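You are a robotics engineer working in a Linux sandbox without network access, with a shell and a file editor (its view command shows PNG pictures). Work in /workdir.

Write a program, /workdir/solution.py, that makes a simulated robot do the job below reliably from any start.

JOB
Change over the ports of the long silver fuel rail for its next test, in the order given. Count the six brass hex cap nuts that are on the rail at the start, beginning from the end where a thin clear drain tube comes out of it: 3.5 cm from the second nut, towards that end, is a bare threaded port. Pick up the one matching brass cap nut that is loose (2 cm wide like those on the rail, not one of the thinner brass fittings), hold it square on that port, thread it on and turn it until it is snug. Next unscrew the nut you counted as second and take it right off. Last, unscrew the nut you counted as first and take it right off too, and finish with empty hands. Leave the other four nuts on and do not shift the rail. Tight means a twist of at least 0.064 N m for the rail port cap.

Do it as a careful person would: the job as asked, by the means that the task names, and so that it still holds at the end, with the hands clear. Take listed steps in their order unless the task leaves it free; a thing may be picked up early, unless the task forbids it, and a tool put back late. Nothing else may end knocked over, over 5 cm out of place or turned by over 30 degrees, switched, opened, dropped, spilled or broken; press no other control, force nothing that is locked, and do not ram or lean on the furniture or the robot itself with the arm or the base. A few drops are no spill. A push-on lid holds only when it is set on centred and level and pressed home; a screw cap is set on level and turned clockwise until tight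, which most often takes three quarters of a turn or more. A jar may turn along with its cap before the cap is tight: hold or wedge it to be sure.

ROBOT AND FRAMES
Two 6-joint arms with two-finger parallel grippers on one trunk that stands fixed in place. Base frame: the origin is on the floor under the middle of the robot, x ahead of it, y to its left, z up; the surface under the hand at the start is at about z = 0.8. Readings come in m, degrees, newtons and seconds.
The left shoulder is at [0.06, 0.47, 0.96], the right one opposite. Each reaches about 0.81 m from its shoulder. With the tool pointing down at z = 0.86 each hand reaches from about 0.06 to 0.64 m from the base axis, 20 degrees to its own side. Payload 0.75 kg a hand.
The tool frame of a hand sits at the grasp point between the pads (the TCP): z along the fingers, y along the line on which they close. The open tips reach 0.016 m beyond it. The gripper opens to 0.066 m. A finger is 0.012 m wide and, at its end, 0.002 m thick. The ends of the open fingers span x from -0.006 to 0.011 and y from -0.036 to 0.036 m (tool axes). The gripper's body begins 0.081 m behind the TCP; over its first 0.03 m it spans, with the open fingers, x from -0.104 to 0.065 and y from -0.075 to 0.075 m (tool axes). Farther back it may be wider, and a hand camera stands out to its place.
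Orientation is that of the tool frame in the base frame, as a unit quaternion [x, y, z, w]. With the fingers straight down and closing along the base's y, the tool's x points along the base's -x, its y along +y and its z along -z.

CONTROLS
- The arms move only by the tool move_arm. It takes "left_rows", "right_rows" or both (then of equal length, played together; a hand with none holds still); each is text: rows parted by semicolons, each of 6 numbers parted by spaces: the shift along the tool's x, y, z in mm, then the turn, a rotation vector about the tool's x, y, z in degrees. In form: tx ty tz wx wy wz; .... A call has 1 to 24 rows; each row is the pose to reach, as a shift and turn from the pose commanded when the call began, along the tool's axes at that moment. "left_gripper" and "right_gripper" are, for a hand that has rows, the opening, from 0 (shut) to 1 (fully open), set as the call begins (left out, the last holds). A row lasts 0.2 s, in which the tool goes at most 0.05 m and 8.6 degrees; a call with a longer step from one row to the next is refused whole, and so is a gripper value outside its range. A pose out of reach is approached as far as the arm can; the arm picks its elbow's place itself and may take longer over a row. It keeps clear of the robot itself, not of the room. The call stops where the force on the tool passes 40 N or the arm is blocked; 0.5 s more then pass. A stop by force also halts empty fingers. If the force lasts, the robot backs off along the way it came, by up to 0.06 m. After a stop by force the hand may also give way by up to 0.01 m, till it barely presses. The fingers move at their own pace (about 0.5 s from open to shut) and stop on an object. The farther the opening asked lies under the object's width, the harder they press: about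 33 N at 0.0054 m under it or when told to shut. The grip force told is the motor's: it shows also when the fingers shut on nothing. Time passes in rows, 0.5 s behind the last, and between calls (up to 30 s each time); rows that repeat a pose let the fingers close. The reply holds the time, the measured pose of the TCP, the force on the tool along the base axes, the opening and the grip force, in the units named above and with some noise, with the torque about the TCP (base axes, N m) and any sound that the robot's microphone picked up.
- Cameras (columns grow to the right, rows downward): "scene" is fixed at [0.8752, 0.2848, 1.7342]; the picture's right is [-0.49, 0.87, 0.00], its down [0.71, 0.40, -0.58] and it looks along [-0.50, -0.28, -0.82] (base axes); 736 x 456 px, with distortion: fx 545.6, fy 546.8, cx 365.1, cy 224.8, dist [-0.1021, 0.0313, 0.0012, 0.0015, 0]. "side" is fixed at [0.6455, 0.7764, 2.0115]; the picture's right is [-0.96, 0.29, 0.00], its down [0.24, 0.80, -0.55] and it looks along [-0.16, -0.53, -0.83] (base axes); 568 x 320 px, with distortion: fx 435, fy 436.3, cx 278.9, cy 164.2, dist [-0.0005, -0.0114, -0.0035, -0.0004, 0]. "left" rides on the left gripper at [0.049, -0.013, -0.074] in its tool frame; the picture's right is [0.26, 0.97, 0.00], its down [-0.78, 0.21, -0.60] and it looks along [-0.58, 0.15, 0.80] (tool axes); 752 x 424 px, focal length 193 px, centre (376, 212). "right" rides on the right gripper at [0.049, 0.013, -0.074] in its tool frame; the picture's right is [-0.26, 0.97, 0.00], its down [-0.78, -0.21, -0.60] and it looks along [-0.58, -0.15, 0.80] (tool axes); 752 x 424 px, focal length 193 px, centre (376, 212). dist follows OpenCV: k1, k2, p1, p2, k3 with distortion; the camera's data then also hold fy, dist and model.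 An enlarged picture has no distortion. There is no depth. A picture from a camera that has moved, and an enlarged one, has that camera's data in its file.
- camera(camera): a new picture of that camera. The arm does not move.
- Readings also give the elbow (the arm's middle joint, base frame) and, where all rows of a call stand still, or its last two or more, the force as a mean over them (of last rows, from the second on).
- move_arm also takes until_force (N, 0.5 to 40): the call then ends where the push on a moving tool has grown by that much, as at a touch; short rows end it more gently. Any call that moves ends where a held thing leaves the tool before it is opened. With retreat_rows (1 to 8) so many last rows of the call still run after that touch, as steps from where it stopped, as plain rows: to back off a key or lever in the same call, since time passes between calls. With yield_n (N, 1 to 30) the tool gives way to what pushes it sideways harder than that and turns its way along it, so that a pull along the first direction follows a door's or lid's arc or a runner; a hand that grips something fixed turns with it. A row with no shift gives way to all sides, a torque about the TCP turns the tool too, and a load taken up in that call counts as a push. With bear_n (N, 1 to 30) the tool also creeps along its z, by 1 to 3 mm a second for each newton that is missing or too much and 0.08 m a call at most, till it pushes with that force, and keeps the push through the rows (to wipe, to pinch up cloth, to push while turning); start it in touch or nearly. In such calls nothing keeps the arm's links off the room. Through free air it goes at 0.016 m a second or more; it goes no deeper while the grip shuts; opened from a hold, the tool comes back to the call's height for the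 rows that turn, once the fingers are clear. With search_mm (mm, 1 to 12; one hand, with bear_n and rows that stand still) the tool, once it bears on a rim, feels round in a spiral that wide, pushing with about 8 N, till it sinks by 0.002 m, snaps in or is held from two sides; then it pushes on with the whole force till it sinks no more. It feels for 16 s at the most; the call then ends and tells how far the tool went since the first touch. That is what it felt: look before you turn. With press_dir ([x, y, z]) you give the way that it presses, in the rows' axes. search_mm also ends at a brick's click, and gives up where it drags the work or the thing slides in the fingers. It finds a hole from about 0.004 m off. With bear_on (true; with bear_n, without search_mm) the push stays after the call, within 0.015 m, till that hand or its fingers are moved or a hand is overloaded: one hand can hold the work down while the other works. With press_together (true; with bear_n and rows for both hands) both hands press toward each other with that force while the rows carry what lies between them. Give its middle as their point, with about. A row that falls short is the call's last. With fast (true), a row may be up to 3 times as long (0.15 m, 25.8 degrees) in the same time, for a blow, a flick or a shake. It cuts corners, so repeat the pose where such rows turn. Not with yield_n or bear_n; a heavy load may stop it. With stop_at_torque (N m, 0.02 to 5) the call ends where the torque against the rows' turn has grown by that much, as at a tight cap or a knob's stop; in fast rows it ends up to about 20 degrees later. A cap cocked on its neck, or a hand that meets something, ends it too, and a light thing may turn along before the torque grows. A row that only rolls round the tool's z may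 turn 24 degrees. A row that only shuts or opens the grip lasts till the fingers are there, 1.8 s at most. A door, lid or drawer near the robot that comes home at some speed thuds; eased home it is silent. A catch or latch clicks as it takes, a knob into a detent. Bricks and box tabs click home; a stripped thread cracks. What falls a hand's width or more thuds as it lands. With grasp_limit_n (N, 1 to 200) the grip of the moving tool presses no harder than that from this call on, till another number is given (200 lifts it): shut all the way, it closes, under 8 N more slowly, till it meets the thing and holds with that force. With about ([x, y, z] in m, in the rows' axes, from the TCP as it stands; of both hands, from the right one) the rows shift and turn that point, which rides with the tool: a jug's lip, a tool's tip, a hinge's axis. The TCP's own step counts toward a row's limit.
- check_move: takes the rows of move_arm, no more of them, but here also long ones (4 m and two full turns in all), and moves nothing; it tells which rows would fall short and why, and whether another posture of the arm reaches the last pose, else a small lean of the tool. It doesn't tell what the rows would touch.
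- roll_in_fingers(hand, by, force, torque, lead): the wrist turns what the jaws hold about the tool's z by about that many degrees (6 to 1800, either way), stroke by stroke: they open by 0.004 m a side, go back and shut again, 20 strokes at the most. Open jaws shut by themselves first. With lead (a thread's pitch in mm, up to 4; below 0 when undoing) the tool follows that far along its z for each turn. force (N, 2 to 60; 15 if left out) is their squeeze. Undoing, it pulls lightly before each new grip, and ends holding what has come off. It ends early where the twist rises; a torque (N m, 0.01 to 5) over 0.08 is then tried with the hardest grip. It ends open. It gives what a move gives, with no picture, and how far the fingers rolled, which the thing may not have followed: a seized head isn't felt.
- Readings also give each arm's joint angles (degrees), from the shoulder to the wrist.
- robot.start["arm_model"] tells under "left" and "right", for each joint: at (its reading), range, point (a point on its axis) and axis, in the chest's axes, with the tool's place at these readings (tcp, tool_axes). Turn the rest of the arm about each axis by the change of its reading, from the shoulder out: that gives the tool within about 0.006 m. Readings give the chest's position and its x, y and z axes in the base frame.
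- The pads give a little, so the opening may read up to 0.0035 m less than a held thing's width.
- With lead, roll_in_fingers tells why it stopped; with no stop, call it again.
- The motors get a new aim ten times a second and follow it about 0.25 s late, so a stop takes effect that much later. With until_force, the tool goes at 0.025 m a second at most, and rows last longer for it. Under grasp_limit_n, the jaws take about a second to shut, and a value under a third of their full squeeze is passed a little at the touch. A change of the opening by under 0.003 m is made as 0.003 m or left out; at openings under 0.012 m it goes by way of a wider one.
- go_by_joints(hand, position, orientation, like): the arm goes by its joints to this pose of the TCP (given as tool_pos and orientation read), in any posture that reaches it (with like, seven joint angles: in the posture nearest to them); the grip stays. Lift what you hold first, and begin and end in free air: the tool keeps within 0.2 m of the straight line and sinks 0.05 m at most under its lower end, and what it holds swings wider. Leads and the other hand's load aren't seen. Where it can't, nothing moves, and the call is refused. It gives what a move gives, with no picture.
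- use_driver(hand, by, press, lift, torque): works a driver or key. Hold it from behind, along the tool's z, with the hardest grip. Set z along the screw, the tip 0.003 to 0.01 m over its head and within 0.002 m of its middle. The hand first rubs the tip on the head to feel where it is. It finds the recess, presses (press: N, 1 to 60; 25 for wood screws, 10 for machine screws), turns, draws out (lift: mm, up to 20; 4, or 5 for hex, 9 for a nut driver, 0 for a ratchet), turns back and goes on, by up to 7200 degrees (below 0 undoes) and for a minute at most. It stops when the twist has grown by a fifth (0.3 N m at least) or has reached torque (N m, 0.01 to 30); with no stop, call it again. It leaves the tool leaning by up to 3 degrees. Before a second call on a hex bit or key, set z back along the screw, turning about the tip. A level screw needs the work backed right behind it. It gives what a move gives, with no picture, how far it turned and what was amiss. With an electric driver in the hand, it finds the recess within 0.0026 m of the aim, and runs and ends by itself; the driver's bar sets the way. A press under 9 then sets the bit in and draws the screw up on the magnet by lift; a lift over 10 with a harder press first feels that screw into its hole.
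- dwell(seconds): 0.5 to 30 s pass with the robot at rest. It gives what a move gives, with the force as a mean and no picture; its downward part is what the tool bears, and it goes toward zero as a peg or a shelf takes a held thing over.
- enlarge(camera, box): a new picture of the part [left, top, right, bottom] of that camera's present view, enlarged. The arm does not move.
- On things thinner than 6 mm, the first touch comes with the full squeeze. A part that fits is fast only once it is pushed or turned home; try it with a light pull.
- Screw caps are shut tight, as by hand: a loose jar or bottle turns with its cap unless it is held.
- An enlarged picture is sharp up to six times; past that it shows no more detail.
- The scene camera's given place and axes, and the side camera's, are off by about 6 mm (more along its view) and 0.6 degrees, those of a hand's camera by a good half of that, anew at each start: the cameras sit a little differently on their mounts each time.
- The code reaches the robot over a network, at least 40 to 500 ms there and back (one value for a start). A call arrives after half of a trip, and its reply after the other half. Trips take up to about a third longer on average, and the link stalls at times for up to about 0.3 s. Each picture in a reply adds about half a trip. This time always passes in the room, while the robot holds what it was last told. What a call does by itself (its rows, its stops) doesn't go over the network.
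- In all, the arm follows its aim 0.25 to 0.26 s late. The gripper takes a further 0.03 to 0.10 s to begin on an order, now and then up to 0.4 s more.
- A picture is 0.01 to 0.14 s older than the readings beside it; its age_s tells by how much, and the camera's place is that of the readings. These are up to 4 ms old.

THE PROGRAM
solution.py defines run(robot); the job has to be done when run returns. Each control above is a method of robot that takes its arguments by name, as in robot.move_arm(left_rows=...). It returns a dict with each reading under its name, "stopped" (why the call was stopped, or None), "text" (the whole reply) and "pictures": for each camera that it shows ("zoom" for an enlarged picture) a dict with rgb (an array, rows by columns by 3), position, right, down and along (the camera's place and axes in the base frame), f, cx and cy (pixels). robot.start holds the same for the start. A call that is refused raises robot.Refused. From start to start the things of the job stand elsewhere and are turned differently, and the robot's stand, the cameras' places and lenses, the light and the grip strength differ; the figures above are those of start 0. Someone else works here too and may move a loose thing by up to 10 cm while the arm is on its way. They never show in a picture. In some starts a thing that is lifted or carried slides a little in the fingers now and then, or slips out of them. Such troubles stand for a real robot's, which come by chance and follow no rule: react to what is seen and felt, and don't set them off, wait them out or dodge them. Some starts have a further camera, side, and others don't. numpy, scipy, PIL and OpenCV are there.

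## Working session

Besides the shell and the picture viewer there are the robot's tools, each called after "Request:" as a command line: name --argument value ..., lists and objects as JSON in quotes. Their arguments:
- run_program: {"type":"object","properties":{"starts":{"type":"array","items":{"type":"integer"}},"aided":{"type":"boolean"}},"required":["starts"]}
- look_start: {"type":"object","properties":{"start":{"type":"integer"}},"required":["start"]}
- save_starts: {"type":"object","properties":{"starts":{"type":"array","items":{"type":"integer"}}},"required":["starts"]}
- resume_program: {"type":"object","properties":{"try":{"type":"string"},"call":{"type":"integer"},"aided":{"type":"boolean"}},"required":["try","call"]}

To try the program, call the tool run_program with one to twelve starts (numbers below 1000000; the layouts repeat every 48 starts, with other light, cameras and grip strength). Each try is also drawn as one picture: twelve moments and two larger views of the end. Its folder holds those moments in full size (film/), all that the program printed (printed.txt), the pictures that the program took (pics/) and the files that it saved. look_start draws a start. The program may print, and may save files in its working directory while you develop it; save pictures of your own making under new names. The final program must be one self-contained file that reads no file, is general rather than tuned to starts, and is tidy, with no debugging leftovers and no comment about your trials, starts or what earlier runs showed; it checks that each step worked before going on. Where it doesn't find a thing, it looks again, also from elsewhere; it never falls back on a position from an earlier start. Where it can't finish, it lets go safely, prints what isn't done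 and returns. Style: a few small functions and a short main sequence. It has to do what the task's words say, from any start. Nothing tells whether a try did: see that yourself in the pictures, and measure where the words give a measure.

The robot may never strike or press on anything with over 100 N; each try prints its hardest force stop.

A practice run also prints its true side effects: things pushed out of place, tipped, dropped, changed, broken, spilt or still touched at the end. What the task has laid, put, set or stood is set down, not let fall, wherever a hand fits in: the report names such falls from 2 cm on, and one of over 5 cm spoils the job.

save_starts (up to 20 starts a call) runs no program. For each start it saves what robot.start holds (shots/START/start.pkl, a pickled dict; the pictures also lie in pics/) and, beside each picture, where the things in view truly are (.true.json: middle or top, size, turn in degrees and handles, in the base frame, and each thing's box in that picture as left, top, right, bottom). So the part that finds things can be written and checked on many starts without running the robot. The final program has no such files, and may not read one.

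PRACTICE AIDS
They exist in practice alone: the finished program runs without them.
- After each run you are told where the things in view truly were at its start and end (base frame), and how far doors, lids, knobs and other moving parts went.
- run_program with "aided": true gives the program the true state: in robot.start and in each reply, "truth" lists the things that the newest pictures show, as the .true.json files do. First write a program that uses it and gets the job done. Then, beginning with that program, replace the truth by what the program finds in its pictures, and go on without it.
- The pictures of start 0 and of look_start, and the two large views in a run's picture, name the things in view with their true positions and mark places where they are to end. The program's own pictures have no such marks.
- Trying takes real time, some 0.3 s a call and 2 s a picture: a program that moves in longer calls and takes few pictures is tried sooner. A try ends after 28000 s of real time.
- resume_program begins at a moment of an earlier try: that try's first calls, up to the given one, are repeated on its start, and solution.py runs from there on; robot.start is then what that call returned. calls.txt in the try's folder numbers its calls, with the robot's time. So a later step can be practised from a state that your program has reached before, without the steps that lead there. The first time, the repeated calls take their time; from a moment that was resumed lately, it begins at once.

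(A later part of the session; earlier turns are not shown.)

```bash
cd /workdir && cat src/e_find.py; cat dev/trace.py dev/summ.py dev/build.sh dev/ed.py
```

```text
# ---------------------------------------------------------------- finding things

def clear_for(hand, hands):
    """Send every other hand home."""
    for other in hands:
        if other is not hand and np.linalg.norm((other.pose - other.home)[:3, 3]) > 0.05:
            other.travel(other.home)


def picture(robot, camera):
    return View.of(robot.camera(camera=camera)["pictures"][camera])


def overviews(hands):
    """Fresh views of the bench: from the fixed cameras, then from the hands held out over it."""
    robot = hands[0].robot
    clear_for(None, hands)
    for camera in ("scene", "side"):
        if camera in robot.start["pictures"]:
            yield camera, picture(robot, camera)
    for (ahead, aside, lean), hand in product([(0.3, 0.08, 0), (0.42, 0.15, 15), (0.45, 0.4, 10)], hands):
        clear_for(hand, hands)
        hand.grip(FULL_OPEN)
        hand.travel(frame(tool_axes(0, lean), [ahead, np.copysign(aside, hand.home[1, 3]), TRAVEL + 0.04]))
        yield hand.side, picture(robot, hand.side)


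def find_rail(hands):
    for _, view in overviews(hands):
        pose = nut_row(view, NUTS)
        if pose is not None:
            return Rail(pose)
    raise Unfinished("the rail was not found")


def registered(view, rail):
    """The shift that brings a view's rail onto the known one."""
    seen = nut_row(view, rail.nuts)
    shift = np.zeros(3) if seen is None else (rail.seat(PORT) - Rail(seen).seat(PORT))[:3, 3]
    return frame(pos=shift * (np.linalg.norm(shift) < 60 * MM))


def find_cap(hands, rail):
    """The pose of the cap nut that stands loose on the table."""
    port = rail.seat(PORT)[:3, 3]
    for camera, view in overviews(hands):
        shift = registered(view, rail)
        spots = view.at_height(brass_spots(view), TABLE + 14 * MM)
        spots = [p for p in spots if np.linalg.norm(p - port) < 0.5 and not rail.hides(apply(shift, p), view.eye)]
        for place in sorted(spots, key=lambda p: np.linalg.norm(p - port))[:8]:
            zoom = enlarged(hands[0].robot, camera, view, place, 30 * MM)
            score, nut = fit(zoom, Nut, frame(pos=[*place[:2], TABLE]), 12 * MM, give=1)
            if score > 0.43:
                middle = view.at_height(view.pixels(apply(nut, Nut.middle)), TABLE + Nut.middle[2])
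                return shift @ frame(spin(heading(nut[:3, 0]) * UP), middle - Nut.middle)
    raise Unfinished("the loose cap nut was not found")


def hover(hand, nut, azimuth, lean):
    """Go high over a nut, to where the camera sees it past the fingers."""
    pose = grasp(nut, azimuth, max(lean, 15)) @ frame(pos=[-25 * MM, 0, 0])
    hand.travel(pose @ frame(pos=(TRAVEL - pose[2, 3]) / pose[2, 2] * UP))


def spot(hand, guess):
    """From high above, find the standing nut nearest to a guess."""
    middle = apply(guess, Nut.middle)
    view = hand.look(middle, 65 * MM).aimed(middle, 65 * MM, 2 * MM)
    offsets = view.at_height(brass_spots(view), middle[2]) - middle
    for offset in sorted(offsets, key=np.linalg.norm)[:3]:
        with suppress(Unfinished):
            return hand.level(hand.see(frame(pos=offset) @ guess, 14 * MM))
    raise Unfinished(f"the {hand.side} hand does not see the nut")


def sight_rail(hand, rail, along):
    """Move the rail's frame to where this hand sees one of its nuts. The port and the second nut
    lie close together, so each is told from the other by the side on which it has a neighbour."""
    nut = spot(hand, rail.seat(along))
    if along == NUTS[0]:
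        return rail.move(along, nut)
    twin = PORT + NUTS[1] - along
    for (seen, other), shape in product([(along, twin), (twin, along)], (Nut, Port)):
        with suppress(Unfinished):
            hand.see(frame(pos=(nut - rail.seat(seen))[:3, 3]) @ rail.seat(other), 9 * MM, shape)
            return rail.move(seen, nut)
    raise Unfinished("the port and the second nut were not told apart")


def free_places(robot, rail, near):
    """Places of bare mat, the roomy and near ones first."""
    view = picture(robot, "scene")
    view = View(view.rgb, view.lens, registered(view, rail) @ view.pose)
    grain, steps = 3 * MM, np.arange(-130, 131)
    grid = np.dstack([*np.meshgrid(steps, steps), 0 * np.outer(steps, steps)]) * grain + [*near[:2], TABLE]
    light = cv2.GaussianBlur(np.log(sample(view.rgb, view.pixels(grid)).min(2) + np.float32(10)), (0, 0), 1)
    bare = (light > np.percentile(light, 85) - 0.45) & (cv2.morphologyEx(light, cv2.MORPH_GRADIENT, None) < 0.1)
    room = cv2.distanceTransform(np.pad(bare, 1).astype(np.uint8), cv2.DIST_L2, 5)[1:-1:5, 1:-1:5] * grain
    places, room = grid[::5, ::5][room > 30 * MM], room[room > 30 * MM]
    return places[np.argsort(np.linalg.norm(places - near, axis=1) - 6 * np.minimum(room, 55 * MM))]




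# ======== development tracing (not part of the final program)
import pickle,time,functools
np.set_printoptions(precision=1,suppress=True,linewidth=200)
def extra(r):
    return [l for l in r['text'].split('\n') if l and not l.startswith(('left_','right_','chest','time_s')) and 'joints allow' not in l]
def ps(P):
    return '%s tilt %s yaw %.1f'%(P[:3,3]*1000,np.degrees(P[:2,2]),wrap(heading(P[:3,0]),60))
NCALL=[0]
class Counted:
    def __init__(s,robot): s.r=robot;s.Refused=robot.Refused;s.start=robot.start
    def __getattr__(s,n):
        f=getattr(s.r,n)
        def g(**k):
            NCALL[0]+=1;r=f(**k);s.last=r;return r
        return g
_fit=fit
def fit(view,shape,guess,reach,screens=(),give=5.0,size=17*MM):
    q,P=_fit(view,shape,guess,reach,screens,give,size)
    name=getattr(shape,'__name__','Fingers')
    im=view.rgb[...,::-1].copy();e=seen_edges(view,shape,P,screens)
    if len(e):
        for p in drawn(view,e,P)[0]: cv2.circle(im,tuple(int(np.clip(round(x),-9999,9999)) for x in p),1,(0,255,0),-1)
    cv2.imwrite('ov%04d.jpg'%NCALL[0],im,[cv2.IMWRITE_JPEG_QUALITY,70])
    tool=''
    if screens:
        T=inverse(screens[0][1])@P;tool='tool %s ax %s'%(T[:3,3]*1000,np.degrees(np.arcsin(T[:2,2])))
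    print('%4d   fit %s %.2f'%(NCALL[0],name,q),ps(P),'d',(P-guess)[:3,3]*1000,tool)
    return q,P
_note=Hand.note
def note(h,r):
    _note(h,r);k=h.side
    if hasattr(h,'angles'):
        print('%4d %s t%.0f'%(NCALL[0],k[0],r['time_s']),h.pose[:3,3]*1000,'az %.0f'%(heading(h.pose[:3,1])-90),'strain',h.strain()*1000,'F',r[k+'_ft_force'],'Tz',r[k+'_torque'][2],'w %.1f'%(h.width*1000),r[k+'_grasp_force'],r['stopped'] or '',extra(r) or '')
        if JOINTS:
            m=h.chain.solve(h.as_read(h.pose),h.angles)
            print('       J meant',np.round(h.angles-getattr(h,'_a',h.angles),2).tolist(),'got',np.round(m-getattr(h,'_m',m),2).tolist(),'lead',np.round(h.lead,2).tolist(),'lag',np.round(h.angles+h.lead-m,2).tolist());h._a=h.angles;h._m=m
JOINTS=False
Hand.note=note
def traced(f):
    @functools.wraps(f)
    def g(*a,**k):
        print('>>',f.__qualname__,[round(float(x),3) for x in a if isinstance(x,(int,float))]);r=f(*a,**k)
        if f.__name__=='stances': print('<< STANCE',[(x[0].side,x[1],np.round(x[2])) for x in r[:2]])
        return r
    return g
for _n in 'stances find_cap spot sight_rail line_up lower pick_up place_cap ease_on tighten take_off set_down'.split():
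    if _n in globals(): globals()[_n]=traced(globals()[_n])
Wrench.take_hold=traced(Wrench.take_hold)
_run=run
import builtins
LOGF=open('log.txt','w')
def print(*a):
    builtins.print(*a,file=LOGF,flush=True)
    if len(a)==1: builtins.print(NCALL[0],*a)
def run(robot):
    t=time.time()
    try: _run(Counted(robot));robot.camera(camera='scene')
    except Exception:
        import traceback;tb=traceback.format_exc();print('CRASH',tb);builtins.print('CRASH',tb.strip().split('\n')[-1])
    finally: builtins.print('REAL %.0f s'%(time.time()-t))
import sys,re,glob,numpy as np
for d in sorted(sum((glob.glob(f'/workdir/runs/{a}*') for a in sys.argv[1:]),[])):
    L=open(d+'/log.txt').read().split('\n');print('==',d.split('/')[-1]);segs=[['init',[]]]
    for l in L:
        m=re.match(r'>> (pick_up|ease_on|tighten|take_off|set_down|stand_up)',l)
        if m: segs.append([m[1],[]])
        segs[-1][1].append(l)
    for n,ls in segs[1:]:
        T='\n'.join(ls);vec=lambda k:np.array([[float(x) for x in re.split(r'[ ,]+',v.strip())] for v in re.findall(k+r' \[([^\]]*)\]',T)]).reshape(-1,3)
        F=np.linalg.norm(vec(' F'),axis=1);t=[int(x) for x in re.findall(r' t(\d+) ',T)] or [0]
        g=[l for l in ls if re.search(r' w (1[3-9]|2[01])\.',l)];S=np.array([[float(x) for x in re.search(r'strain \[([^\]]*)\]',l)[1].split()] for l in g]).reshape(-1,3);S=np.linalg.norm(S,axis=1);S=S[S<25]
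        q=[float(x) for x in re.findall(r'fit \w+ ([\d.]+)',T)];good=[x for x in q if x>=.45] or [0];bad=[x for x in q if x<.45] or [0]
        st=re.findall(r"STANCE \[\('(\w)\w+', (\d+), array\(\[([^\]]*)\]",T);st=st and '%s%s:%d'%(st[-1][0],st[-1][1],np.ptp([float(x) for x in st[-1][2].split(',')])) or ''
        x=''
        if n=='ease_on': x='iters %d'%T.count('### SEAT')
        if n in('tighten','take_off'):
            x='%s strokes %d %s'%(st,T.count('take_hold'),(re.findall(r'TURN .*',T) or [''])[-1])
            if g: x+=' Tz %s w %s'%(re.search(r'Tz (\S+)',g[-1])[1],re.search(r' w (\S+)',g[-1])[1])
        c=re.findall(r'^ *(\d+) ',T,re.M) or ['']
        print('  %-8s @%s %3ds F%.0f strain%.1f q>%.2f q<%.2f'%(n,c[0],t[-1]-t[0],F.max(initial=0),S.max(initial=0),min(good),max(bad)),x,'STOP'*T.count('stopped in'),*[l for l in ls if re.match(r'\w+: |Not done|CRASH',l)],*set(re.findall(r"\['[^\]]*(?:sound|heard|left the)[^\]]*\]",T)))
cd /workdir; cat src/[a-f]_*.py $1 dev/trace.py > solution.py;  python3 dev/lint.py solution.py; date
def sub(f,a,b,n=1):
    s=open(f).read(); assert s.count(a)>=1,(f,a); open(f,'w').write(s.replace(a,b) if n==0 else s.replace(a,b,n))
def block(f,a,b,new):
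    s=open(f).read(); i=s.index(a); j=s.index(b,i+1) if b else len(s); open(f,'w').write(s[:i]+new+s[j:])
```

```bash
cd /workdir && sh dev/build.sh && ls runs | tail -20
```

```text
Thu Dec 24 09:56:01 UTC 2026
013_start19
013_start28
014_start15
014_start28
015_start15
015_start28
016_start0
016_start16
016_start19
016_start2
016_start23
016_start26
016_start28
016_start34
016_start6
016_start8
017_start0
017_start19
017_start28
017_start6
```

Request:
run_program --starts '[49,50,51,52,53,55,56,57]'

```text
start 49: the program ran to its end; ended at 454 s after 347 calls; force stops 0; side effects: none; picture: runs/018_start49/film.png
truly, at the start (base frame, m): fuel rail assembly middle [0.513, 0.096, 0.844], turned 177.0 degrees; rail port cap middle [0.421, -0.112, 0.879], turned 177.0 degrees; rail port cap middle [0.436, 0.218, 0.879], turned 177.0 degrees; rail drain tube middle [0.243, -0.202, 0.838]; rail port cap middle [0.438, 0.254, 0.879], turned 177.0 degrees; rail port cap middle [0.429, 0.07, 0.879], turned 177.0 degrees; rail port cap middle [0.442, 0.331, 0.879], turned 177.0 degrees; rail port cap middle [0.35, 0.0, 0.811], turned -90.0 degrees; rail port cap middle [0.444, 0.367, 0.879], turned 177.0 degrees; holder drain tube middle [0.492, 0.13, 0.845]
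truly, at the end (base frame, m): fuel rail assembly middle [0.513, 0.096, 0.844], turned 177.0 degrees; rail port cap middle [0.444, 0.367, 0.879], turned 177.0 degrees; rail port cap middle [0.442, 0.331, 0.879], turned 177.0 degrees; rail port cap middle [0.438, 0.254, 0.879], turned 177.0 degrees; rail port cap middle [0.436, 0.218, 0.879], turned 177.0 degrees; socket latch button middle [0.65, -0.515, 0.883], slid to -0.0 (shut 0.0, open 0.004); rail drain tube middle [0.243, -0.202, 0.838]; rail port cap middle [0.546, 0.26, 0.811], turned -75.0 degrees; rail port cap middle [0.524, -0.183, 0.811], turned -146.0 degrees; crocodile clip middle [0.685, 0.527, 0.804], turned -90.0 degrees; holder drain tube middle [0.492, 0.13, 0.845]; clip jaw lever middle [0.685, 0.54, 0.804], turned to -0.0 degrees (shut 0.0, open 26.0); two-clip lead middle [0.704, 0.427, 0.802]; two-clip lead middle [0.711, 0.425, 0.803]; clip jaw lever middle [0.72, 0.546, 0.804], turned to -0.0 degrees (shut 0.0, open 26.0)
truly, parts that move: clip jaw lever turns from 0 (shut) to 26 (open) degrees: -0 at the start, -0 to -0 on the way, -0 at the end; clip jaw lever turns from 0 (shut) to 26 (open) degrees: -0 at the start, -0 to -0 on the way, -0 at the end; socket latch button slides from 0 (shut) to 4 (open) mm: -0 at the start, -0 to -0 on the way, -0 at the end; power key slides from 0 (shut) to 2 (open) mm: -0 at the start, -0 to -0 on the way, -0 at the end; clip jaw lever turns from 0 (shut) to 26 (open) degrees: -0 at the start, -0 to -0 on the way, -0 at the end
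REAL 861 s

start 50: the program ran to its end; ended at 525 s after 341 calls; force stops 0; side effects: none; picture: runs/018_start50/film.png
truly, at the start (base frame, m): fuel rail assembly middle [0.553, 0.197, 0.844], turned 180.0 degrees; rail port cap middle [0.471, -0.015, 0.879], turned 180.0 degrees; rail port cap middle [0.4, 0.0, 0.811], turned -90.0 degrees; rail drain tube middle [0.31, -0.121, 0.795]; rail port cap middle [0.471, 0.166, 0.879], turned 180.0 degrees; rail port cap middle [0.47, 0.315, 0.879], turned 180.0 degrees; rail port cap middle [0.47, 0.351, 0.879], turned 180.0 degrees; holder drain tube middle [0.53, 0.23, 0.845]; rail port cap middle [0.47, 0.428, 0.879], turned 180.0 degrees; rail port cap middle [0.47, 0.464, 0.879], turned 180.0 degrees
truly, at the end (base frame, m): fuel rail assembly middle [0.553, 0.197, 0.844], turned 180.0 degrees; rail port cap middle [0.47, 0.464, 0.879], turned 180.0 degrees; rail port cap middle [0.47, 0.428, 0.879], turned 180.0 degrees; rail port cap middle [0.47, 0.351, 0.879], turned 180.0 degrees; rail port cap middle [0.47, 0.315, 0.879], turned 180.0 degrees; holder drain tube middle [0.53, 0.23, 0.845]; socket latch button middle [0.7, -0.515, 0.883], slid to -0.0 (shut 0.0, open 0.004); rail port cap middle [0.471, 0.133, 0.879], turned -98.0 degrees; rail drain tube middle [0.31, -0.121, 0.795]; rail port cap middle [0.383, 0.106, 0.811], turned 106.0 degrees; test key middle [0.708, -0.639, 0.863], slid to -0.0 (shut 0.0, open 0.002)
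truly, parts that move: socket latch button slides from 0 (shut) to 4 (open) mm: -0 at the start, -0 to -0 on the way, -0 at the end; test key slides from 0 (shut) to 2 (open) mm: -0 at the start, -0 to -0 on the way, -0 at the end
REAL 616 s

start 51: the program ran to its end; ended at 537 s after 329 calls; force stops 0; side effects: none; picture: runs/018_start51/film.png
truly, at the start (base frame, m): fuel rail assembly middle [0.477, 0.047, 0.844], turned -179.0 degrees; rail port cap middle [0.391, 0.163, 0.879], turned -179.0 degrees; rail port cap middle [0.39, 0.199, 0.879], turned -179.0 degrees; rail port cap middle [0.396, 0.014, 0.879], turned -179.0 degrees; rail port cap middle [0.388, 0.276, 0.879], turned -179.0 degrees; holder drain tube middle [0.454, 0.079, 0.845]; rail port cap middle [0.401, -0.167, 0.879], turned -179.0 degrees; rail port cap middle [0.386, 0.312, 0.879], turned -179.0 degrees; rail port cap middle [0.3, 0.0, 0.811], turned -90.0 degrees; rail drain tube middle [0.239, -0.3, 0.838]; small centring ring middle [0.684, 0.121, 0.807], turned -90.0 degrees; large centring ring middle [0.683, 0.018, 0.807], turned -90.0 degrees; two-clip lead housing middle [0.651, 0.316, 0.808], turned -179.0 degrees
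truly, at the end (base frame, m): fuel rail assembly middle [0.477, 0.047, 0.844], turned -179.0 degrees; rail port cap middle [0.386, 0.312, 0.879], turned -179.0 degrees; rail port cap middle [0.388, 0.276, 0.879], turned -179.0 degrees; rail drain tube middle [0.239, -0.3, 0.838]; socket latch button middle [0.6, -0.515, 0.883], slid to -0.0 (shut 0.0, open 0.004); rail port cap middle [0.39, 0.199, 0.879], turned -179.0 degrees; rail port cap middle [0.391, 0.163, 0.879], turned -179.0 degrees; rail port cap middle [0.508, -0.226, 0.811], turned -150.0 degrees; crocodile clip middle [0.635, 0.527, 0.804], turned -90.0 degrees; clip jaw lever middle [0.635, 0.54, 0.804], turned to -0.0 degrees (shut 0.0, open 26.0); rail port cap middle [0.518, 0.21, 0.811], turned -118.0 degrees; two-clip lead middle [0.654, 0.427, 0.802]; two-clip lead middle [0.661, 0.425, 0.803]; clip jaw lever middle [0.67, 0.546, 0.804], turned to -0.0 degrees (shut 0.0, open 26.0); crocodile clip middle [0.676, 0.537, 0.804], turned -90.0 degrees; two-clip lead housing middle [0.651, 0.316, 0.808], turned -179.0 degrees
truly, parts that move: clip jaw lever turns from 0 (shut) to 26 (open) degrees: -0 at the start, -0 to -0 on the way, -0 at the end; clip jaw lever turns from 0 (shut) to 26 (open) degrees: -0 at the start, -0 to -0 on the way, -0 at the end; socket latch button slides from 0 (shut) to 4 (open) mm: -0 at the start, -0 to -0 on the way, -0 at the end; test key slides from 0 (shut) to 2 (open) mm: -0 at the start, -0 to -0 on the way, -0 at the end; power key slides from 0 (shut) to 2 (open) mm: -0 at the start, -0 to -0 on the way, -0 at the end; ohm key slides from 0 (shut) to 2 (open) mm: -0 at the start, -0 to -0 on the way, -0 at the end; clip jaw lever turns from 0 (shut)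 to 26 (open) degrees: -0 at the start, -0 to -0 on the way, -0 at the end
REAL 995 s

start 52: the program ran to its end; ended at 631 s after 420 calls; force stops 0; side effects: none; picture: runs/018_start52/film.png
truly, at the start (base frame, m): fuel rail assembly middle [0.522, 0.086, 0.844], turned 179.0 degrees; rail port cap middle [0.437, -0.125, 0.879], turned 179.0 degrees; rail port cap middle [0.441, 0.205, 0.879], turned 179.0 degrees; rail port cap middle [0.439, 0.057, 0.879], turned 179.0 degrees; rail port cap middle [0.442, 0.242, 0.879], turned 179.0 degrees; rail drain tube middle [0.263, -0.218, 0.835]; rail port cap middle [0.35, 0.0, 0.811], turned -90.0 degrees; holder drain tube middle [0.5, 0.119, 0.845]; rail port cap middle [0.443, 0.318, 0.879], turned 179.0 degrees; rail port cap middle [0.443, 0.355, 0.879], turned 179.0 degrees
truly, at the end (base frame, m): fuel rail assembly middle [0.522, 0.086, 0.844], turned 179.0 degrees; rail port cap middle [0.443, 0.355, 0.879], turned 179.0 degrees; rail port cap middle [0.443, 0.318, 0.879], turned 179.0 degrees; rail port cap middle [0.442, 0.242, 0.879], turned 179.0 degrees; rail port cap middle [0.441, 0.205, 0.879], turned 179.0 degrees; rail drain tube middle [0.263, -0.218, 0.835]; socket latch button middle [0.65, -0.515, 0.883], slid to -0.0 (shut 0.0, open 0.004); rail port cap middle [0.516, -0.208, 0.811], turned -149.0 degrees; crocodile clip middle [0.685, 0.527, 0.804], turned -90.0 degrees; clip jaw lever middle [0.685, 0.54, 0.804], turned to -0.0 degrees (shut 0.0, open 26.0); holder drain tube middle [0.5, 0.119, 0.845]; two-clip lead middle [0.705, 0.427, 0.802]; two-clip lead middle [0.711, 0.425, 0.803]; clip jaw lever middle [0.72, 0.546, 0.804], turned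 to -0.0 degrees (shut 0.0, open 26.0)
truly, parts that move: clip jaw lever turns from 0 (shut) to 26 (open) degrees: -0 at the start, -0 to -0 on the way, -0 at the end; clip jaw lever turns from 0 (shut) to 26 (open) degrees: -0 at the start, -0 to -0 on the way, -0 at the end; socket latch button slides from 0 (shut) to 4 (open) mm: -0 at the start, -0 to -0 on the way, -0 at the end; test key slides from 0 (shut) to 2 (open) mm: -0 at the start, -0 to -0 on the way, -0 at the end; power key slides from 0 (shut) to 2 (open) mm: -0 at the start, -0 to -0 on the way, -0 at the end; clip jaw lever turns from 0 (shut) to 26 (open) degrees: -0 at the start, -0 to -0 on the way, -0 at the end; ohm key slides from 0 (shut) to 2 (open) mm: -0 at the start, -0 to -0 on the way, -0 at the end
REAL 1207 s

start 53: the program ran to its end; ended at 446 s after 332 calls; force stops 0; side effects: none; picture: runs/018_start53/film.png
truly, at the start (base frame, m): fuel rail assembly middle [0.58, 0.213, 0.844], turned -180.0 degrees; rail drain tube middle [0.334, -0.107, 0.808]; rail port cap middle [0.5, 0.0, 0.879], turned -180.0 degrees; rail port cap middle [0.4, 0.0, 0.811], turned -90.0 degrees; rail port cap middle [0.498, 0.182, 0.879], turned -180.0 degrees; rail port cap middle [0.496, 0.33, 0.879], turned -180.0 degrees; rail port cap middle [0.496, 0.366, 0.879], turned -180.0 degrees; holder drain tube middle [0.557, 0.246, 0.845]; rail port cap middle [0.495, 0.443, 0.879], turned -180.0 degrees; rail port cap middle [0.494, 0.48, 0.879], turned -180.0 degrees
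truly, at the end (base frame, m): fuel rail assembly middle [0.58, 0.213, 0.844], turned -180.0 degrees; rail port cap middle [0.494, 0.48, 0.879], turned -180.0 degrees; rail port cap middle [0.495, 0.443, 0.879], turned -180.0 degrees; rail port cap middle [0.496, 0.366, 0.879], turned -180.0 degrees; rail port cap middle [0.496, 0.33, 0.879], turned -180.0 degrees; rail port cap middle [0.398, 0.211, 0.811], turned 116.0 degrees; holder drain tube middle [0.557, 0.246, 0.845]; rail port cap middle [0.498, 0.148, 0.879], turned -95.0 degrees; socket latch button middle [0.7, -0.515, 0.883], slid to -0.0 (shut 0.0, open 0.004); rail drain tube middle [0.334, -0.107, 0.808]; test key middle [0.708, -0.639, 0.863], slid to -0.0 (shut 0.0, open 0.002)
truly, parts that move: socket latch button slides from 0 (shut) to 4 (open) mm: -0 at the start, -0 to -0 on the way, -0 at the end; test key slides from 0 (shut) to 2 (open) mm: -0 at the start, -0 to -0 on the way, -0 at the end
REAL 570 s

start 55: the program ran to its end; ended at 437 s after 301 calls; force stops 0; side effects: none; picture: runs/018_start55/film.png
truly, at the start (base frame, m): fuel rail assembly middle [0.506, 0.139, 0.844], turned 179.0 degrees; rail port cap middle [0.424, 0.257, 0.879], turned 179.0 degrees; rail port cap middle [0.424, -0.073, 0.879], turned 179.0 degrees; rail port cap middle [0.424, 0.293, 0.879], turned 179.0 degrees; rail port cap middle [0.424, 0.109, 0.879], turned 179.0 degrees; rail port cap middle [0.423, 0.37, 0.879], turned 179.0 degrees; holder drain tube middle [0.484, 0.172, 0.845]; rail drain tube middle [0.251, -0.172, 0.837]; rail port cap middle [0.35, 0.0, 0.811], turned -90.0 degrees; rail port cap middle [0.423, 0.406, 0.879], turned 179.0 degrees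; two-clip lead housing middle [0.701, 0.316, 0.808], turned -179.0 degrees
truly, at the end (base frame, m): fuel rail assembly middle [0.506, 0.139, 0.844], turned 179.0 degrees; rail port cap middle [0.423, 0.406, 0.879], turned 179.0 degrees; rail port cap middle [0.423, 0.37, 0.879], turned 179.0 degrees; rail port cap middle [0.424, 0.293, 0.879], turned 179.0 degrees; rail port cap middle [0.424, 0.257, 0.879], turned 179.0 degrees; socket latch button middle [0.65, -0.515, 0.883], slid to -0.0 (shut 0.0, open 0.004); rail port cap middle [0.546, 0.303, 0.811], turned -66.0 degrees; rail drain tube middle [0.251, -0.172, 0.837]; holder drain tube middle [0.484, 0.172, 0.845]; rail port cap middle [0.501, -0.163, 0.811], turned -146.0 degrees; crocodile clip middle [0.685, 0.527, 0.804], turned -90.0 degrees; clip jaw lever middle [0.685, 0.54, 0.804], turned to -0.0 degrees (shut 0.0, open 26.0); two-clip lead middle [0.705, 0.427, 0.802]; rail port cap middle [0.424, 0.075, 0.879], turned -86.0 degrees; two-clip lead middle [0.711, 0.425, 0.803]; clip jaw lever middle [0.72, 0.546, 0.804], turned to -0.0 degrees (shut 0.0, open 26.0)
truly, parts that move: clip jaw lever turns from 0 (shut) to 26 (open) degrees: -0 at the start, -0 to -0 on the way, -0 at the end; clip jaw lever turns from 0 (shut) to 26 (open) degrees: -0 at the start, -0 to -0 on the way, -0 at the end; socket latch button slides from 0 (shut) to 4 (open) mm: -0 at the start, -0 to -0 on the way, -0 at the end; test key slides from 0 (shut) to 2 (open) mm: -0 at the start, -0 to -0 on the way, -0 at the end; clip jaw lever turns from 0 (shut) to 26 (open) degrees: -0 at the start, -0 to -0 on the way, -0 at the end; power key slides from 0 (shut) to 2 (open) mm: -0 at the start, -0 to -0 on the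 way, -0 at the end; ohm key slides from 0 (shut) to 2 (open) mm: -0 at the start, -0 to -0 on the way, -0 at the end
REAL 829 s

start 56: the program ran to its end; ended at 573 s after 448 calls; force stops 0; side effects: none; picture: runs/018_start56/film.png
truly, at the start (base frame, m): fuel rail assembly middle [0.47, -0.021, 0.844], turned 2.0 degrees; rail port cap middle [0.3, -0.15, 0.811], turned -90.0 degrees; holder drain tube middle [0.494, -0.053, 0.845]; rail port cap middle [0.543, 0.194, 0.879], turned 2.0 degrees; rail port cap middle [0.551, 0.013, 0.879], turned 2.0 degrees; rail port cap middle [0.558, -0.135, 0.879], turned 2.0 degrees; rail port cap middle [0.559, -0.172, 0.879], turned 2.0 degrees; rail port cap middle [0.563, -0.248, 0.879], turned 2.0 degrees; rail port cap middle [0.565, -0.285, 0.879], turned 2.0 degrees; two-clip lead housing middle [0.651, 0.166, 0.808], turned -179.0 degrees; A15 lead housing middle [0.688, 0.172, 0.808], turned -180.0 degrees; large centring ring middle [0.683, -0.132, 0.807], turned -90.0 degrees; two-clip lead middle [0.654, 0.277, 0.802]; two-clip lead middle [0.661, 0.275, 0.803]; small centring ring middle [0.684, -0.029, 0.807], turned -90.0 degrees; drilled centring ring middle [0.689, -0.245, 0.807], turned -90.0 degrees
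truly, at the end (base frame, m): fuel rail assembly middle [0.47, -0.021, 0.844], turned 2.0 degrees; rail port cap middle [0.565, -0.285, 0.879], turned 2.0 degrees; rail port cap middle [0.422, 0.25, 0.811], turned 25.0 degrees; rail port cap middle [0.563, -0.248, 0.879], turned 2.0 degrees; socket latch button middle [0.6, -0.665, 0.883], slid to -0.0 (shut 0.0, open 0.004); clip jaw lever middle [0.635, 0.39, 0.804], turned to -0.0 degrees (shut 0.0, open 26.0); rail port cap middle [0.328, 0.174, 0.811], turned 42.0 degrees; crocodile clip middle [0.635, 0.377, 0.804], turned -90.0 degrees; rail port cap middle [0.559, -0.172, 0.879], turned 2.0 degrees; clip jaw lever middle [0.67, 0.396, 0.804], turned to -0.0 degrees (shut 0.0, open 26.0); crocodile clip middle [0.676, 0.387, 0.804], turned -90.0 degrees; wiring loom middle [0.7, 0.606, 0.818], turned -90.0 degrees; rail port cap middle [0.558, -0.135, 0.879], turned 2.0 degrees; A15 big round plug middle [0.694, 0.364, 0.809], turned 5.0 degrees; two-clip lead middle [0.654, 0.277, 0.802]; two-clip lead middle [0.661, 0.275, 0.803]
truly, parts that move: clip jaw lever turns from 0 (shut) to 26 (open) degrees: -0 at the start, -0 to -0 on the way, -0 at the end; clip jaw lever turns from 0 (shut) to 26 (open) degrees: -0 at the start, -0 to -0 on the way, -0 at the end; socket latch button slides from 0 (shut) to 4 (open) mm: -0 at the start, -0 to -0 on the way, -0 at the end; test key slides from 0 (shut) to 2 (open) mm: -0 at the start, -0 to -0 on the way, -0 at the end; clip jaw lever turns from 0 (shut) to 26 (open) degrees: -0 at the start, -0 to -0 on the way, -0 at the end
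REAL 755 s

start 57: the program ran to its end; ended at 488 s after 314 calls; force stops 0; side effects: none; picture: runs/018_start57/film.png
truly, at the start (base frame, m): fuel rail assembly middle [0.548, 0.139, 0.844], turned -180.0 degrees; rail port cap middle [0.464, 0.256, 0.879], turned -180.0 degrees; rail port cap middle [0.464, 0.292, 0.879], turned -180.0 degrees; rail port cap middle [0.463, 0.369, 0.879], turned -180.0 degrees; rail port cap middle [0.466, 0.108, 0.879], turned -180.0 degrees; rail port cap middle [0.468, -0.074, 0.879], turned -180.0 degrees; rail port cap middle [0.462, 0.405, 0.879], turned -180.0 degrees; rail drain tube middle [0.303, -0.188, 0.816]; rail port cap middle [0.35, 0.05, 0.811], turned -90.0 degrees; holder drain tube middle [0.525, 0.172, 0.845]
truly, at the end (base frame, m): fuel rail assembly middle [0.548, 0.139, 0.844], turned -180.0 degrees; rail port cap middle [0.462, 0.405, 0.879], turned -180.0 degrees; rail port cap middle [0.463, 0.369, 0.879], turned -180.0 degrees; rail port cap middle [0.464, 0.292, 0.879], turned -180.0 degrees; rail port cap middle [0.464, 0.256, 0.879], turned -180.0 degrees; socket latch button middle [0.65, -0.465, 0.883], slid to -0.0 (shut 0.0, open 0.004); rail drain tube middle [0.303, -0.188, 0.816]; test key middle [0.658, -0.589, 0.863], slid to -0.0 (shut 0.0, open 0.002); rail port cap middle [0.589, 0.305, 0.811], turned -104.0 degrees; holder drain tube middle [0.525, 0.172, 0.845]; ohm key middle [0.707, -0.618, 0.863], slid to -0.0 (shut 0.0, open 0.002); crocodile clip middle [0.685, 0.577, 0.804], turned -90.0 degrees; clip jaw lever middle [0.685, 0.59, 0.804], turned to -0.0 degrees (shut 0.0, open 26.0); two-clip lead middle [0.705, 0.477, 0.802]; two-clip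 lead middle [0.711, 0.475, 0.803]; two-clip lead housing middle [0.701, 0.366, 0.808], turned -179.0 degrees
truly, parts that move: clip jaw lever turns from 0 (shut) to 26 (open) degrees: -0 at the start, -0 to -0 on the way, -0 at the end; test key slides from 0 (shut) to 2 (open) mm: -0 at the start, -0 to -0 on the way, -0 at the end; power key slides from 0 (shut) to 2 (open) mm: -0 at the start, -0 to -0 on the way, -0 at the end; socket latch button slides from 0 (shut) to 4 (open) mm: -0 at the start, -0 to -0 on the way, -0 at the end; ohm key slides from 0 (shut) to 2 (open) mm: -0 at the start, -0 to -0 on the way, -0 at the end
REAL 933 s
```

```bash
cd /workdir; python3 dev/summ.py 018
```

```text
== 018_start49
  pick_up  @17  28s F26 strain3.4 q>0.66 q<0.34  
  ease_on  @50  23s F28 strain3.3 q>0.64 q<0.00 iters 13 
  tighten  @78 117s F31 strain5.0 q>0.65 q<0.00 l10:126 strokes 7 TURN -735 30.5 2.1 Tz 0.04 w 18.6 
  take_off @168 108s F32 strain5.6 q>0.63 q<0.26 l0:132 strokes 7 TURN 834 0.3 Tz -0.01 w 16.2 
  set_down @235  15s F27 strain6.1 q>0.66 q<0.00  
  take_off @250 118s F27 strain5.4 q>0.64 q<0.33 r0:132 strokes 7 TURN 837 -0.0 Tz -0.01 w 15.9 
  set_down @329  20s F26 strain7.8 q>0.70 q<0.00  
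== 018_start50
  pick_up  @10  31s F30 strain3.0 q>0.65 q<0.34  
  ease_on  @37  19s F11 strain1.7 q>0.70 q<0.00 iters 8 
  tighten  @55 126s F30 strain3.5 q>0.65 q<0.00 l0:132 strokes 7 TURN -736 10.3 0.9 Tz 0.34 w 17.4 
  take_off @133 103s F26 strain3.1 q>0.66 q<0.27 l0:132 strokes 6 TURN 723 -0.2 Tz 0.02 w 16.2 
  set_down @189  19s F25 strain7.8 q>0.69 q<0.00  
  take_off @205 174s F31 strain4.1 q>0.70 q<0.17 r25:78 strokes 13 TURN 744 -0.5 Tz -0.09 w 16.2 
  set_down @322  25s F26 strain8.5 q>0.78 q<0.00  
== 018_start51
  pick_up  @10  31s F25 strain3.1 q>0.65 q<0.38  
  ease_on  @37  41s F28 strain4.1 q>0.69 q<0.00 iters 18 
  tighten  @75 129s F32 strain3.4 q>0.66 q<0.00 r10:126 strokes 7 TURN -720 20.2 1.8 Tz 0.26 w 18.0 
  take_off @152 128s F33 strain1.8 q>0.67 q<0.28 l10:126 strokes 7 TURN 821 0.4 Tz -0.01 w 16.3 
  set_down @222  19s F29 strain6.7 q>0.73 q<0.00  
  take_off @237 136s F24 strain2.5 q>0.60 q<0.33 r0:132 strokes 7 TURN 827 0.3 Tz -0.04 w 16.2 
  set_down @312  24s F27 strain8.0 q>0.65 q<0.00  
== 018_start52
  pick_up  @10  31s F21 strain3.4 q>0.75 q<0.33  
  ease_on  @37  30s F21 strain3.4 q>0.76 q<0.00 iters 13 
  tighten  @65 219s F29 strain4.7 q>0.76 q<0.00 l20:108 strokes 14 TURN -789 26.8 2.4 Tz 0.19 w 18.6 
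  take_off @226 137s F28 strain6.3 q>0.69 q<0.24 l10:132 strokes 7 TURN 836 0.3 Tz -0.06 w 15.9 
  set_down @302  20s F23 strain7.6 q>0.69 q<0.33  
  take_off @317 144s F27 strain4.9 q>0.64 q<0.27 r0:132 strokes 7 TURN 832 0.0 Tz -0.01 w 15.9 
  set_down @402  24s F25 strain9.3 q>0.64 q<0.00  
== 018_start53
  pick_up  @10  21s F23 strain3.0 q>0.69 q<0.31  
  ease_on  @33  22s F24 strain3.1 q>0.70 q<0.00 iters 12 
  tighten  @59 112s F26 strain3.3 q>0.64 q<0.00 l10:132 strokes 7 TURN -735 9.4 0.7 Tz 0.33 w 17.0 
  take_off @137  93s F26 strain1.9 q>0.69 q<0.27 l0:132 strokes 6 TURN 727 0.2 Tz 0.03 w 16.3 
  set_down @194  16s F20 strain7.8 q>0.72 q<0.00  
  take_off @210 140s F27 strain2.1 q>0.75 q<0.21 l35:72 strokes 13 TURN 768 0.7 Tz -0.13 w 16.3 
  set_down @314  21s F22 strain6.7 q>0.75 q<0.00  
== 018_start55
  pick_up  @10  22s F30 strain3.2 q>0.67 q<0.32  
  ease_on  @33  14s F31 strain2.3 q>0.65 q<0.00 iters 8 
  tighten  @51 108s F32 strain3.7 q>0.61 q<0.00 l0:132 strokes 7 TURN -720 20.3 1.6 Tz 0.23 w 18.0 
  take_off @124 110s F29 strain6.0 q>0.64 q<0.26 l0:132 strokes 7 TURN 840 1.2 Tz -0.01 w 16.0 
  set_down @192  16s F28 strain8.2 q>0.68 q<0.00  
  take_off @208 124s F29 strain4.5 q>0.60 q<0.28 r0:132 strokes 7 TURN 833 0.5 Tz -0.03 w 16.0 STOPSTOP ['stopped in row 5 (right hand): the held thing left the tool; the commanded pose is now the measured one']
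  set_down @284  21s F24 strain6.2 q>0.67 q<0.00  
== 018_start56
  pick_up  @11  25s F31 strain3.4 q>0.71 q<0.21  
  ease_on  @36  68s F25 strain3.9 q>0.60 q<0.00 iters 36 
  tighten  @110 153s F30 strain3.4 q>0.73 q<0.00 l35:66 strokes 13 TURN -736 14.7 1.7 Tz 0.5 w 18.0 
  take_off @237 150s F29 strain2.5 q>0.61 q<0.23 r50:60 strokes 13 TURN 766 1.4 Tz -0.21 w 16.2 
  set_down @344  16s F29 strain8.6 q>0.70 q<0.00  
  take_off @360 117s F30 strain4.4 q>0.65 q<0.28 l10:132 strokes 7 TURN 813 -0.4 Tz 0.01 w 13.9 
  set_down @431  20s F19 strain6.7 q>0.68 q<0.00  
== 018_start57
  pick_up  @10  28s F28 strain4.0 q>0.70 q<0.33  
  ease_on  @37  17s F27 strain1.7 q>0.72 q<0.00 iters 8 
  tighten  @55 130s F34 strain4.0 q>0.73 q<0.00 l20:132 strokes 7 TURN -720 20.3 2.2 Tz 0.05 w 18.5 
  take_off @137 119s F38 strain6.7 q>0.72 q<0.27 l10:132 strokes 7 TURN 839 -0.3 Tz -0.05 w 16.3 
  set_down @203  19s F25 strain7.7 q>0.78 q<0.00  
  take_off @219 128s F29 strain5.9 q>0.64 q<0.24 r20:132 strokes 7 TURN 833 0.6 Tz -0.07 w 16.3 
  set_down @296  23s F27 strain8.9 q>0.74 q<0.00  
```

View /workdir/runs/018_start49/film.png

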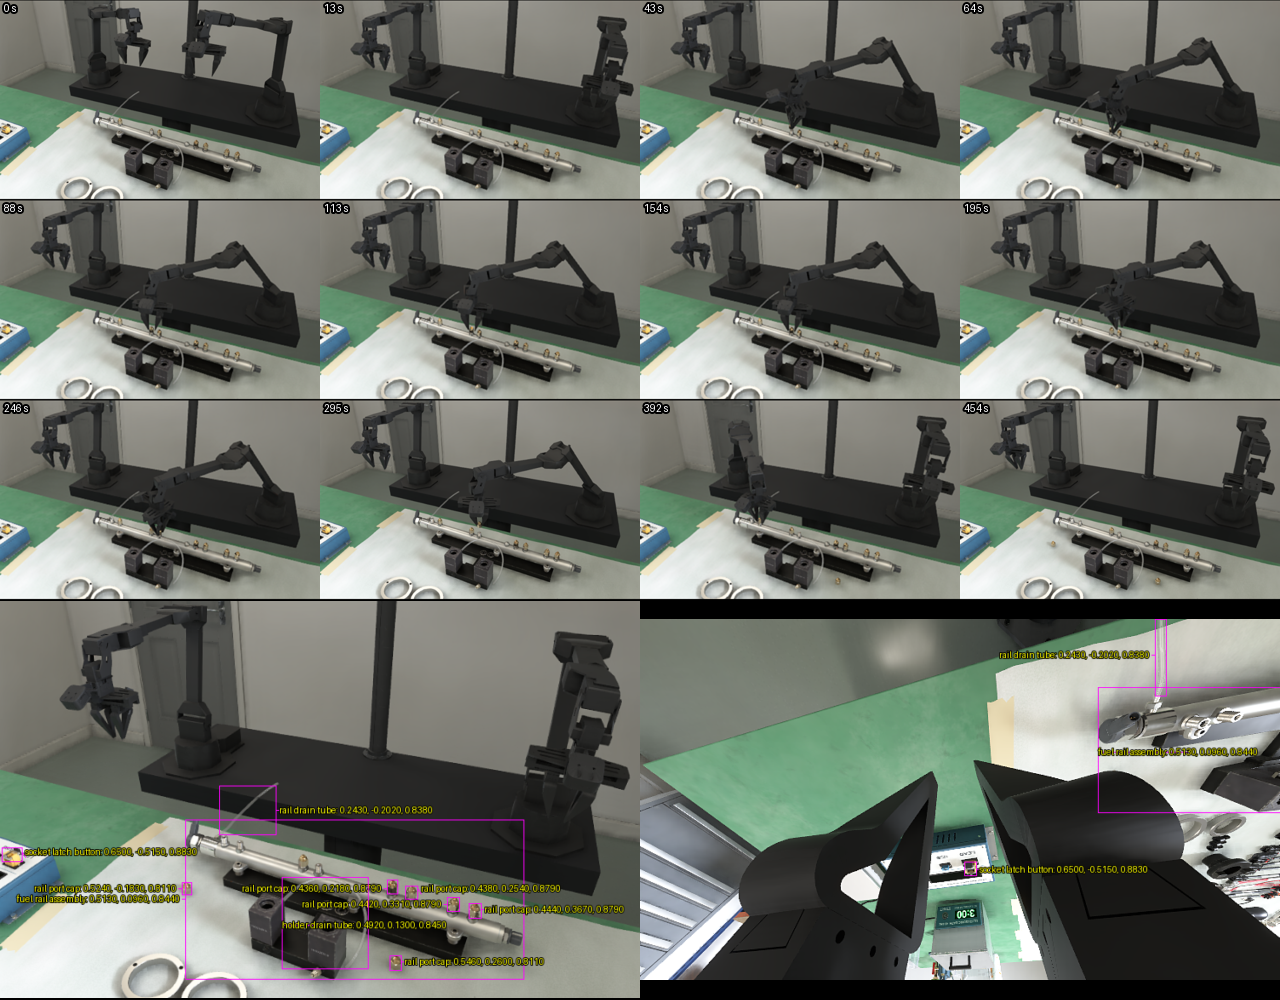

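```bash
cd /workdir && grep -n "TURN\|STANCE\|^tighten\|^>> tighten" runs/018_start52/log.txt | head -40; echo; grep -n -B12 -A14 "left the tool" runs/018_start55/log.txt | cut -c1-220 | head -70
```

```text
7:<< STANCE [('left', 20, array([-88., -10.])), ('left', 25, array([-100.,    2.]))]
96:>> tighten []
98:<< STANCE [('left', 25, array([-113.,   10.])), ('left', 20, array([-104.,    4.]))]
107:<< STANCE [('left', 20, array([-104.,    4.])), ('left', 25, array([-110.,   10.]))]
132:TURN -54 0.3 0.0
147:TURN -114 0.4 0.0
161:TURN -175 0.8 0.0
172:TURN -234 0.4 0.0
183:TURN -294 0.5 -0.3
196:TURN -354 0.4 0.0
208:TURN -415 1.0 0.0
219:TURN -473 0.8 0.0
232:TURN -534 1.4 0.0
243:TURN -594 0.9 0.3
254:TURN -615 0.1 -0.3
257:TURN -636 0.2 0.0
260:TURN -654 0.5 0.0
273:TURN -675 0.4 -0.3
276:TURN -696 0.5 0.0
279:TURN -714 0.7 0.3
290:TURN -735 0.1 0.0
293:TURN -756 0.2 0.0
296:TURN -774 0.6 0.0
307:TURN -789 4.9 0.5
310:TURN -789 26.8 2.4
315:<< STANCE [('left', 10, array([-110.,   16.])), ('left', 20, array([-113.,   19.]))]
324:<< STANCE [('left', 10, array([-113.,   19.])), ('left', 20, array([-113.,   19.]))]
349:TURN 115 0.3
359:TURN 236 0.5
371:TURN 355 0.4
380:TURN 475 0.6
391:TURN 595 -0.1
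400:TURN 715 0.5
411:TURN 836 0.3
437:<< STANCE [('right', 0, array([-23., 109.])), ('right', 10, array([-23., 109.]))]
446:<< STANCE [('right', 0, array([-23., 109.])), ('right', 10, array([-23., 109.]))]
469:TURN 111 -0.3
481:TURN 232 0.1
494:TURN 351 0.2
505:TURN 471 0.6

365- 259 r t383 [427.9 -76.1 889. ] az -6 strain [-0.4 -0.4  0.9] F [10.3, 10.9, -5.2] Tz 0.02 w 25.0 0.1  
366->> line_up [-6.556, 0.0]
367- 260   fit Nut 0.76 [425.3 -76.1 870.9] tilt [-0.1 -0.1] yaw 23.6 d [ 0.1 -0.   0.4] tool [ 2.5 -0.2 18.1] ax [ 0.2 -0.4]
368- 261 r t384 [427.2 -76.  891.1] az -7 strain [-0.3 -0.8  0.8] F [17.0, 18.9, -2.4] Tz 0.01 w 25.0 0.1  
369- 262   fit Nut 0.75 [425.2 -76.1 870.8] tilt [-0.1 -0.1] yaw 23.6 d [-0.1 -0.  -0.2] tool [ 2.  -0.3 20.3] ax [ 0.1 -0.2]
370- 263 r t386 [426.1 -76.1 891.8] az -7 strain [ 1.1  0.1 -0.7] F [4.4, 4.5, -2.1] Tz 0.03 w 16.0 24.9  
371- 264 r t391 [425.5 -75.5 892. ] az -247 strain [ 1.9 -1.1  0. ] F [16.6, 21.0, 1.0] Tz -0.06 w 16.0 25.2  
372- 265 r t391 [425.4 -75.5 892.1] az -247 strain [ 0.1 -0.  -0.1] F [11.7, 11.7, 0.5] Tz -0.04 w 16.0 24.7  
373- 266   fit Nut 0.60 [426.  -76.6 871.6] tilt [-0.3  0.4] yaw 23.0 d [ 0.1 -0.2  0.5] tool [ 1.1 -0.  20.6] ax [ 0.1 -0.3]
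374-TURN 713 0.7
375- 267 r t393 [425.3 -75.9 896.3] az -247 strain [0.2 0.4 2.2] F [-11.5, -14.1, -19.1] Tz 0.01 w 16.2 24.8  
376- 268 r t394 [425.6 -76.3 900.6] az -247 strain [-0.1  0.8  4.4] F [-7.3, -9.0, -17.1] Tz 0.03 w 14.2 18.4  
377: 269 r t396 [425.1 -75.4 926.8] az -246 strain [0.2 0.7 4.7] F [-7.6, -8.7, -3.4] Tz -0.01 w 0.0 4.5 stopped in row 5 (right hand): the held thing left the tool; the commanded pose is now the measured one ['stopped i
378- 270   fit Nut 0.67 [426.2 -76.8 872.1] tilt [-0.3 -0.1] yaw 22.8 d [ 0.2 -0.2  0.5] tool [ 1.2 -0.1 54.7] ax [ 0.4 -0.1]
379->> Wrench.take_hold [1.0, 28.0]
380- 271 r t398 [425.4 -75.2 926.3] az -246 strain [-0.3 -0.2  0.5] F [11.1, 12.1, 3.9] Tz -0.03 w 25.0 0.0  
381- 272 r t403 [428.1 -74.5 898.2] az -7 strain [-1.3 -2.  -6.9] F [16.6, 19.2, -1.8] Tz 0.05 w 25.0 0.0  
382->> line_up [-7.019, 0.0]
383- 273   fit Nut 0.72 [425.2 -75.9 871.5] tilt [-0.2  0. ] yaw 23.4 d [-0.   0.2  0.7] tool [ 3.1 -1.9 26.7] ax [-0.6  0.4]
384- 274 r t404 [427.  -76.2 893.3] az -7 strain [-1.2 -2.  -8.8] F [18.1, 19.4, 0.2] Tz -0.04 w 25.0 0.0  
385- 275   fit Nut 0.75 [424.9 -75.9 871.6] tilt [-0.4  0.1] yaw 23.2 d [-0.3  0.   0.1] tool [ 2.4 -0.1 21.7] ax [-0.5  0.5]
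386- 276 r t406 [427.1 -76.5 892.4] az -7 strain [-0.1  0.3  0.9] F [17.6, 19.3, 0.3] Tz -0.05 w 16.0 23.6  
387- 277 r t410 [425.8 -74.4 892.7] az -247 strain [-0.4  0.7 -0.1] F [-9.8, -11.5, 1.1] Tz -0.06 w 16.0 23.7  
388- 278   fit Nut 0.62 [426.7 -76.6 871.8] tilt [-0.3  0.9] yaw 22.4 d [ 0.2  0.2 -0.1] tool [ 2.4 -0.2 20.9] ax [-1.1  0.7]
389-TURN 833 0.5
390- 279 r t412 [425.6 -73.9 897.2] az -247 strain [-0.2  0.2  1.9] F [-0.3, 0.3, -8.5] Tz 0.01 w 16.0 23.8  
391- 280 r t413 [425.4 -74.2 903.2] az -247 strain [0.  0.5 2.4] F [0.6, 0.2, -8.0] Tz -0.01 w 16.0 24.1  
```

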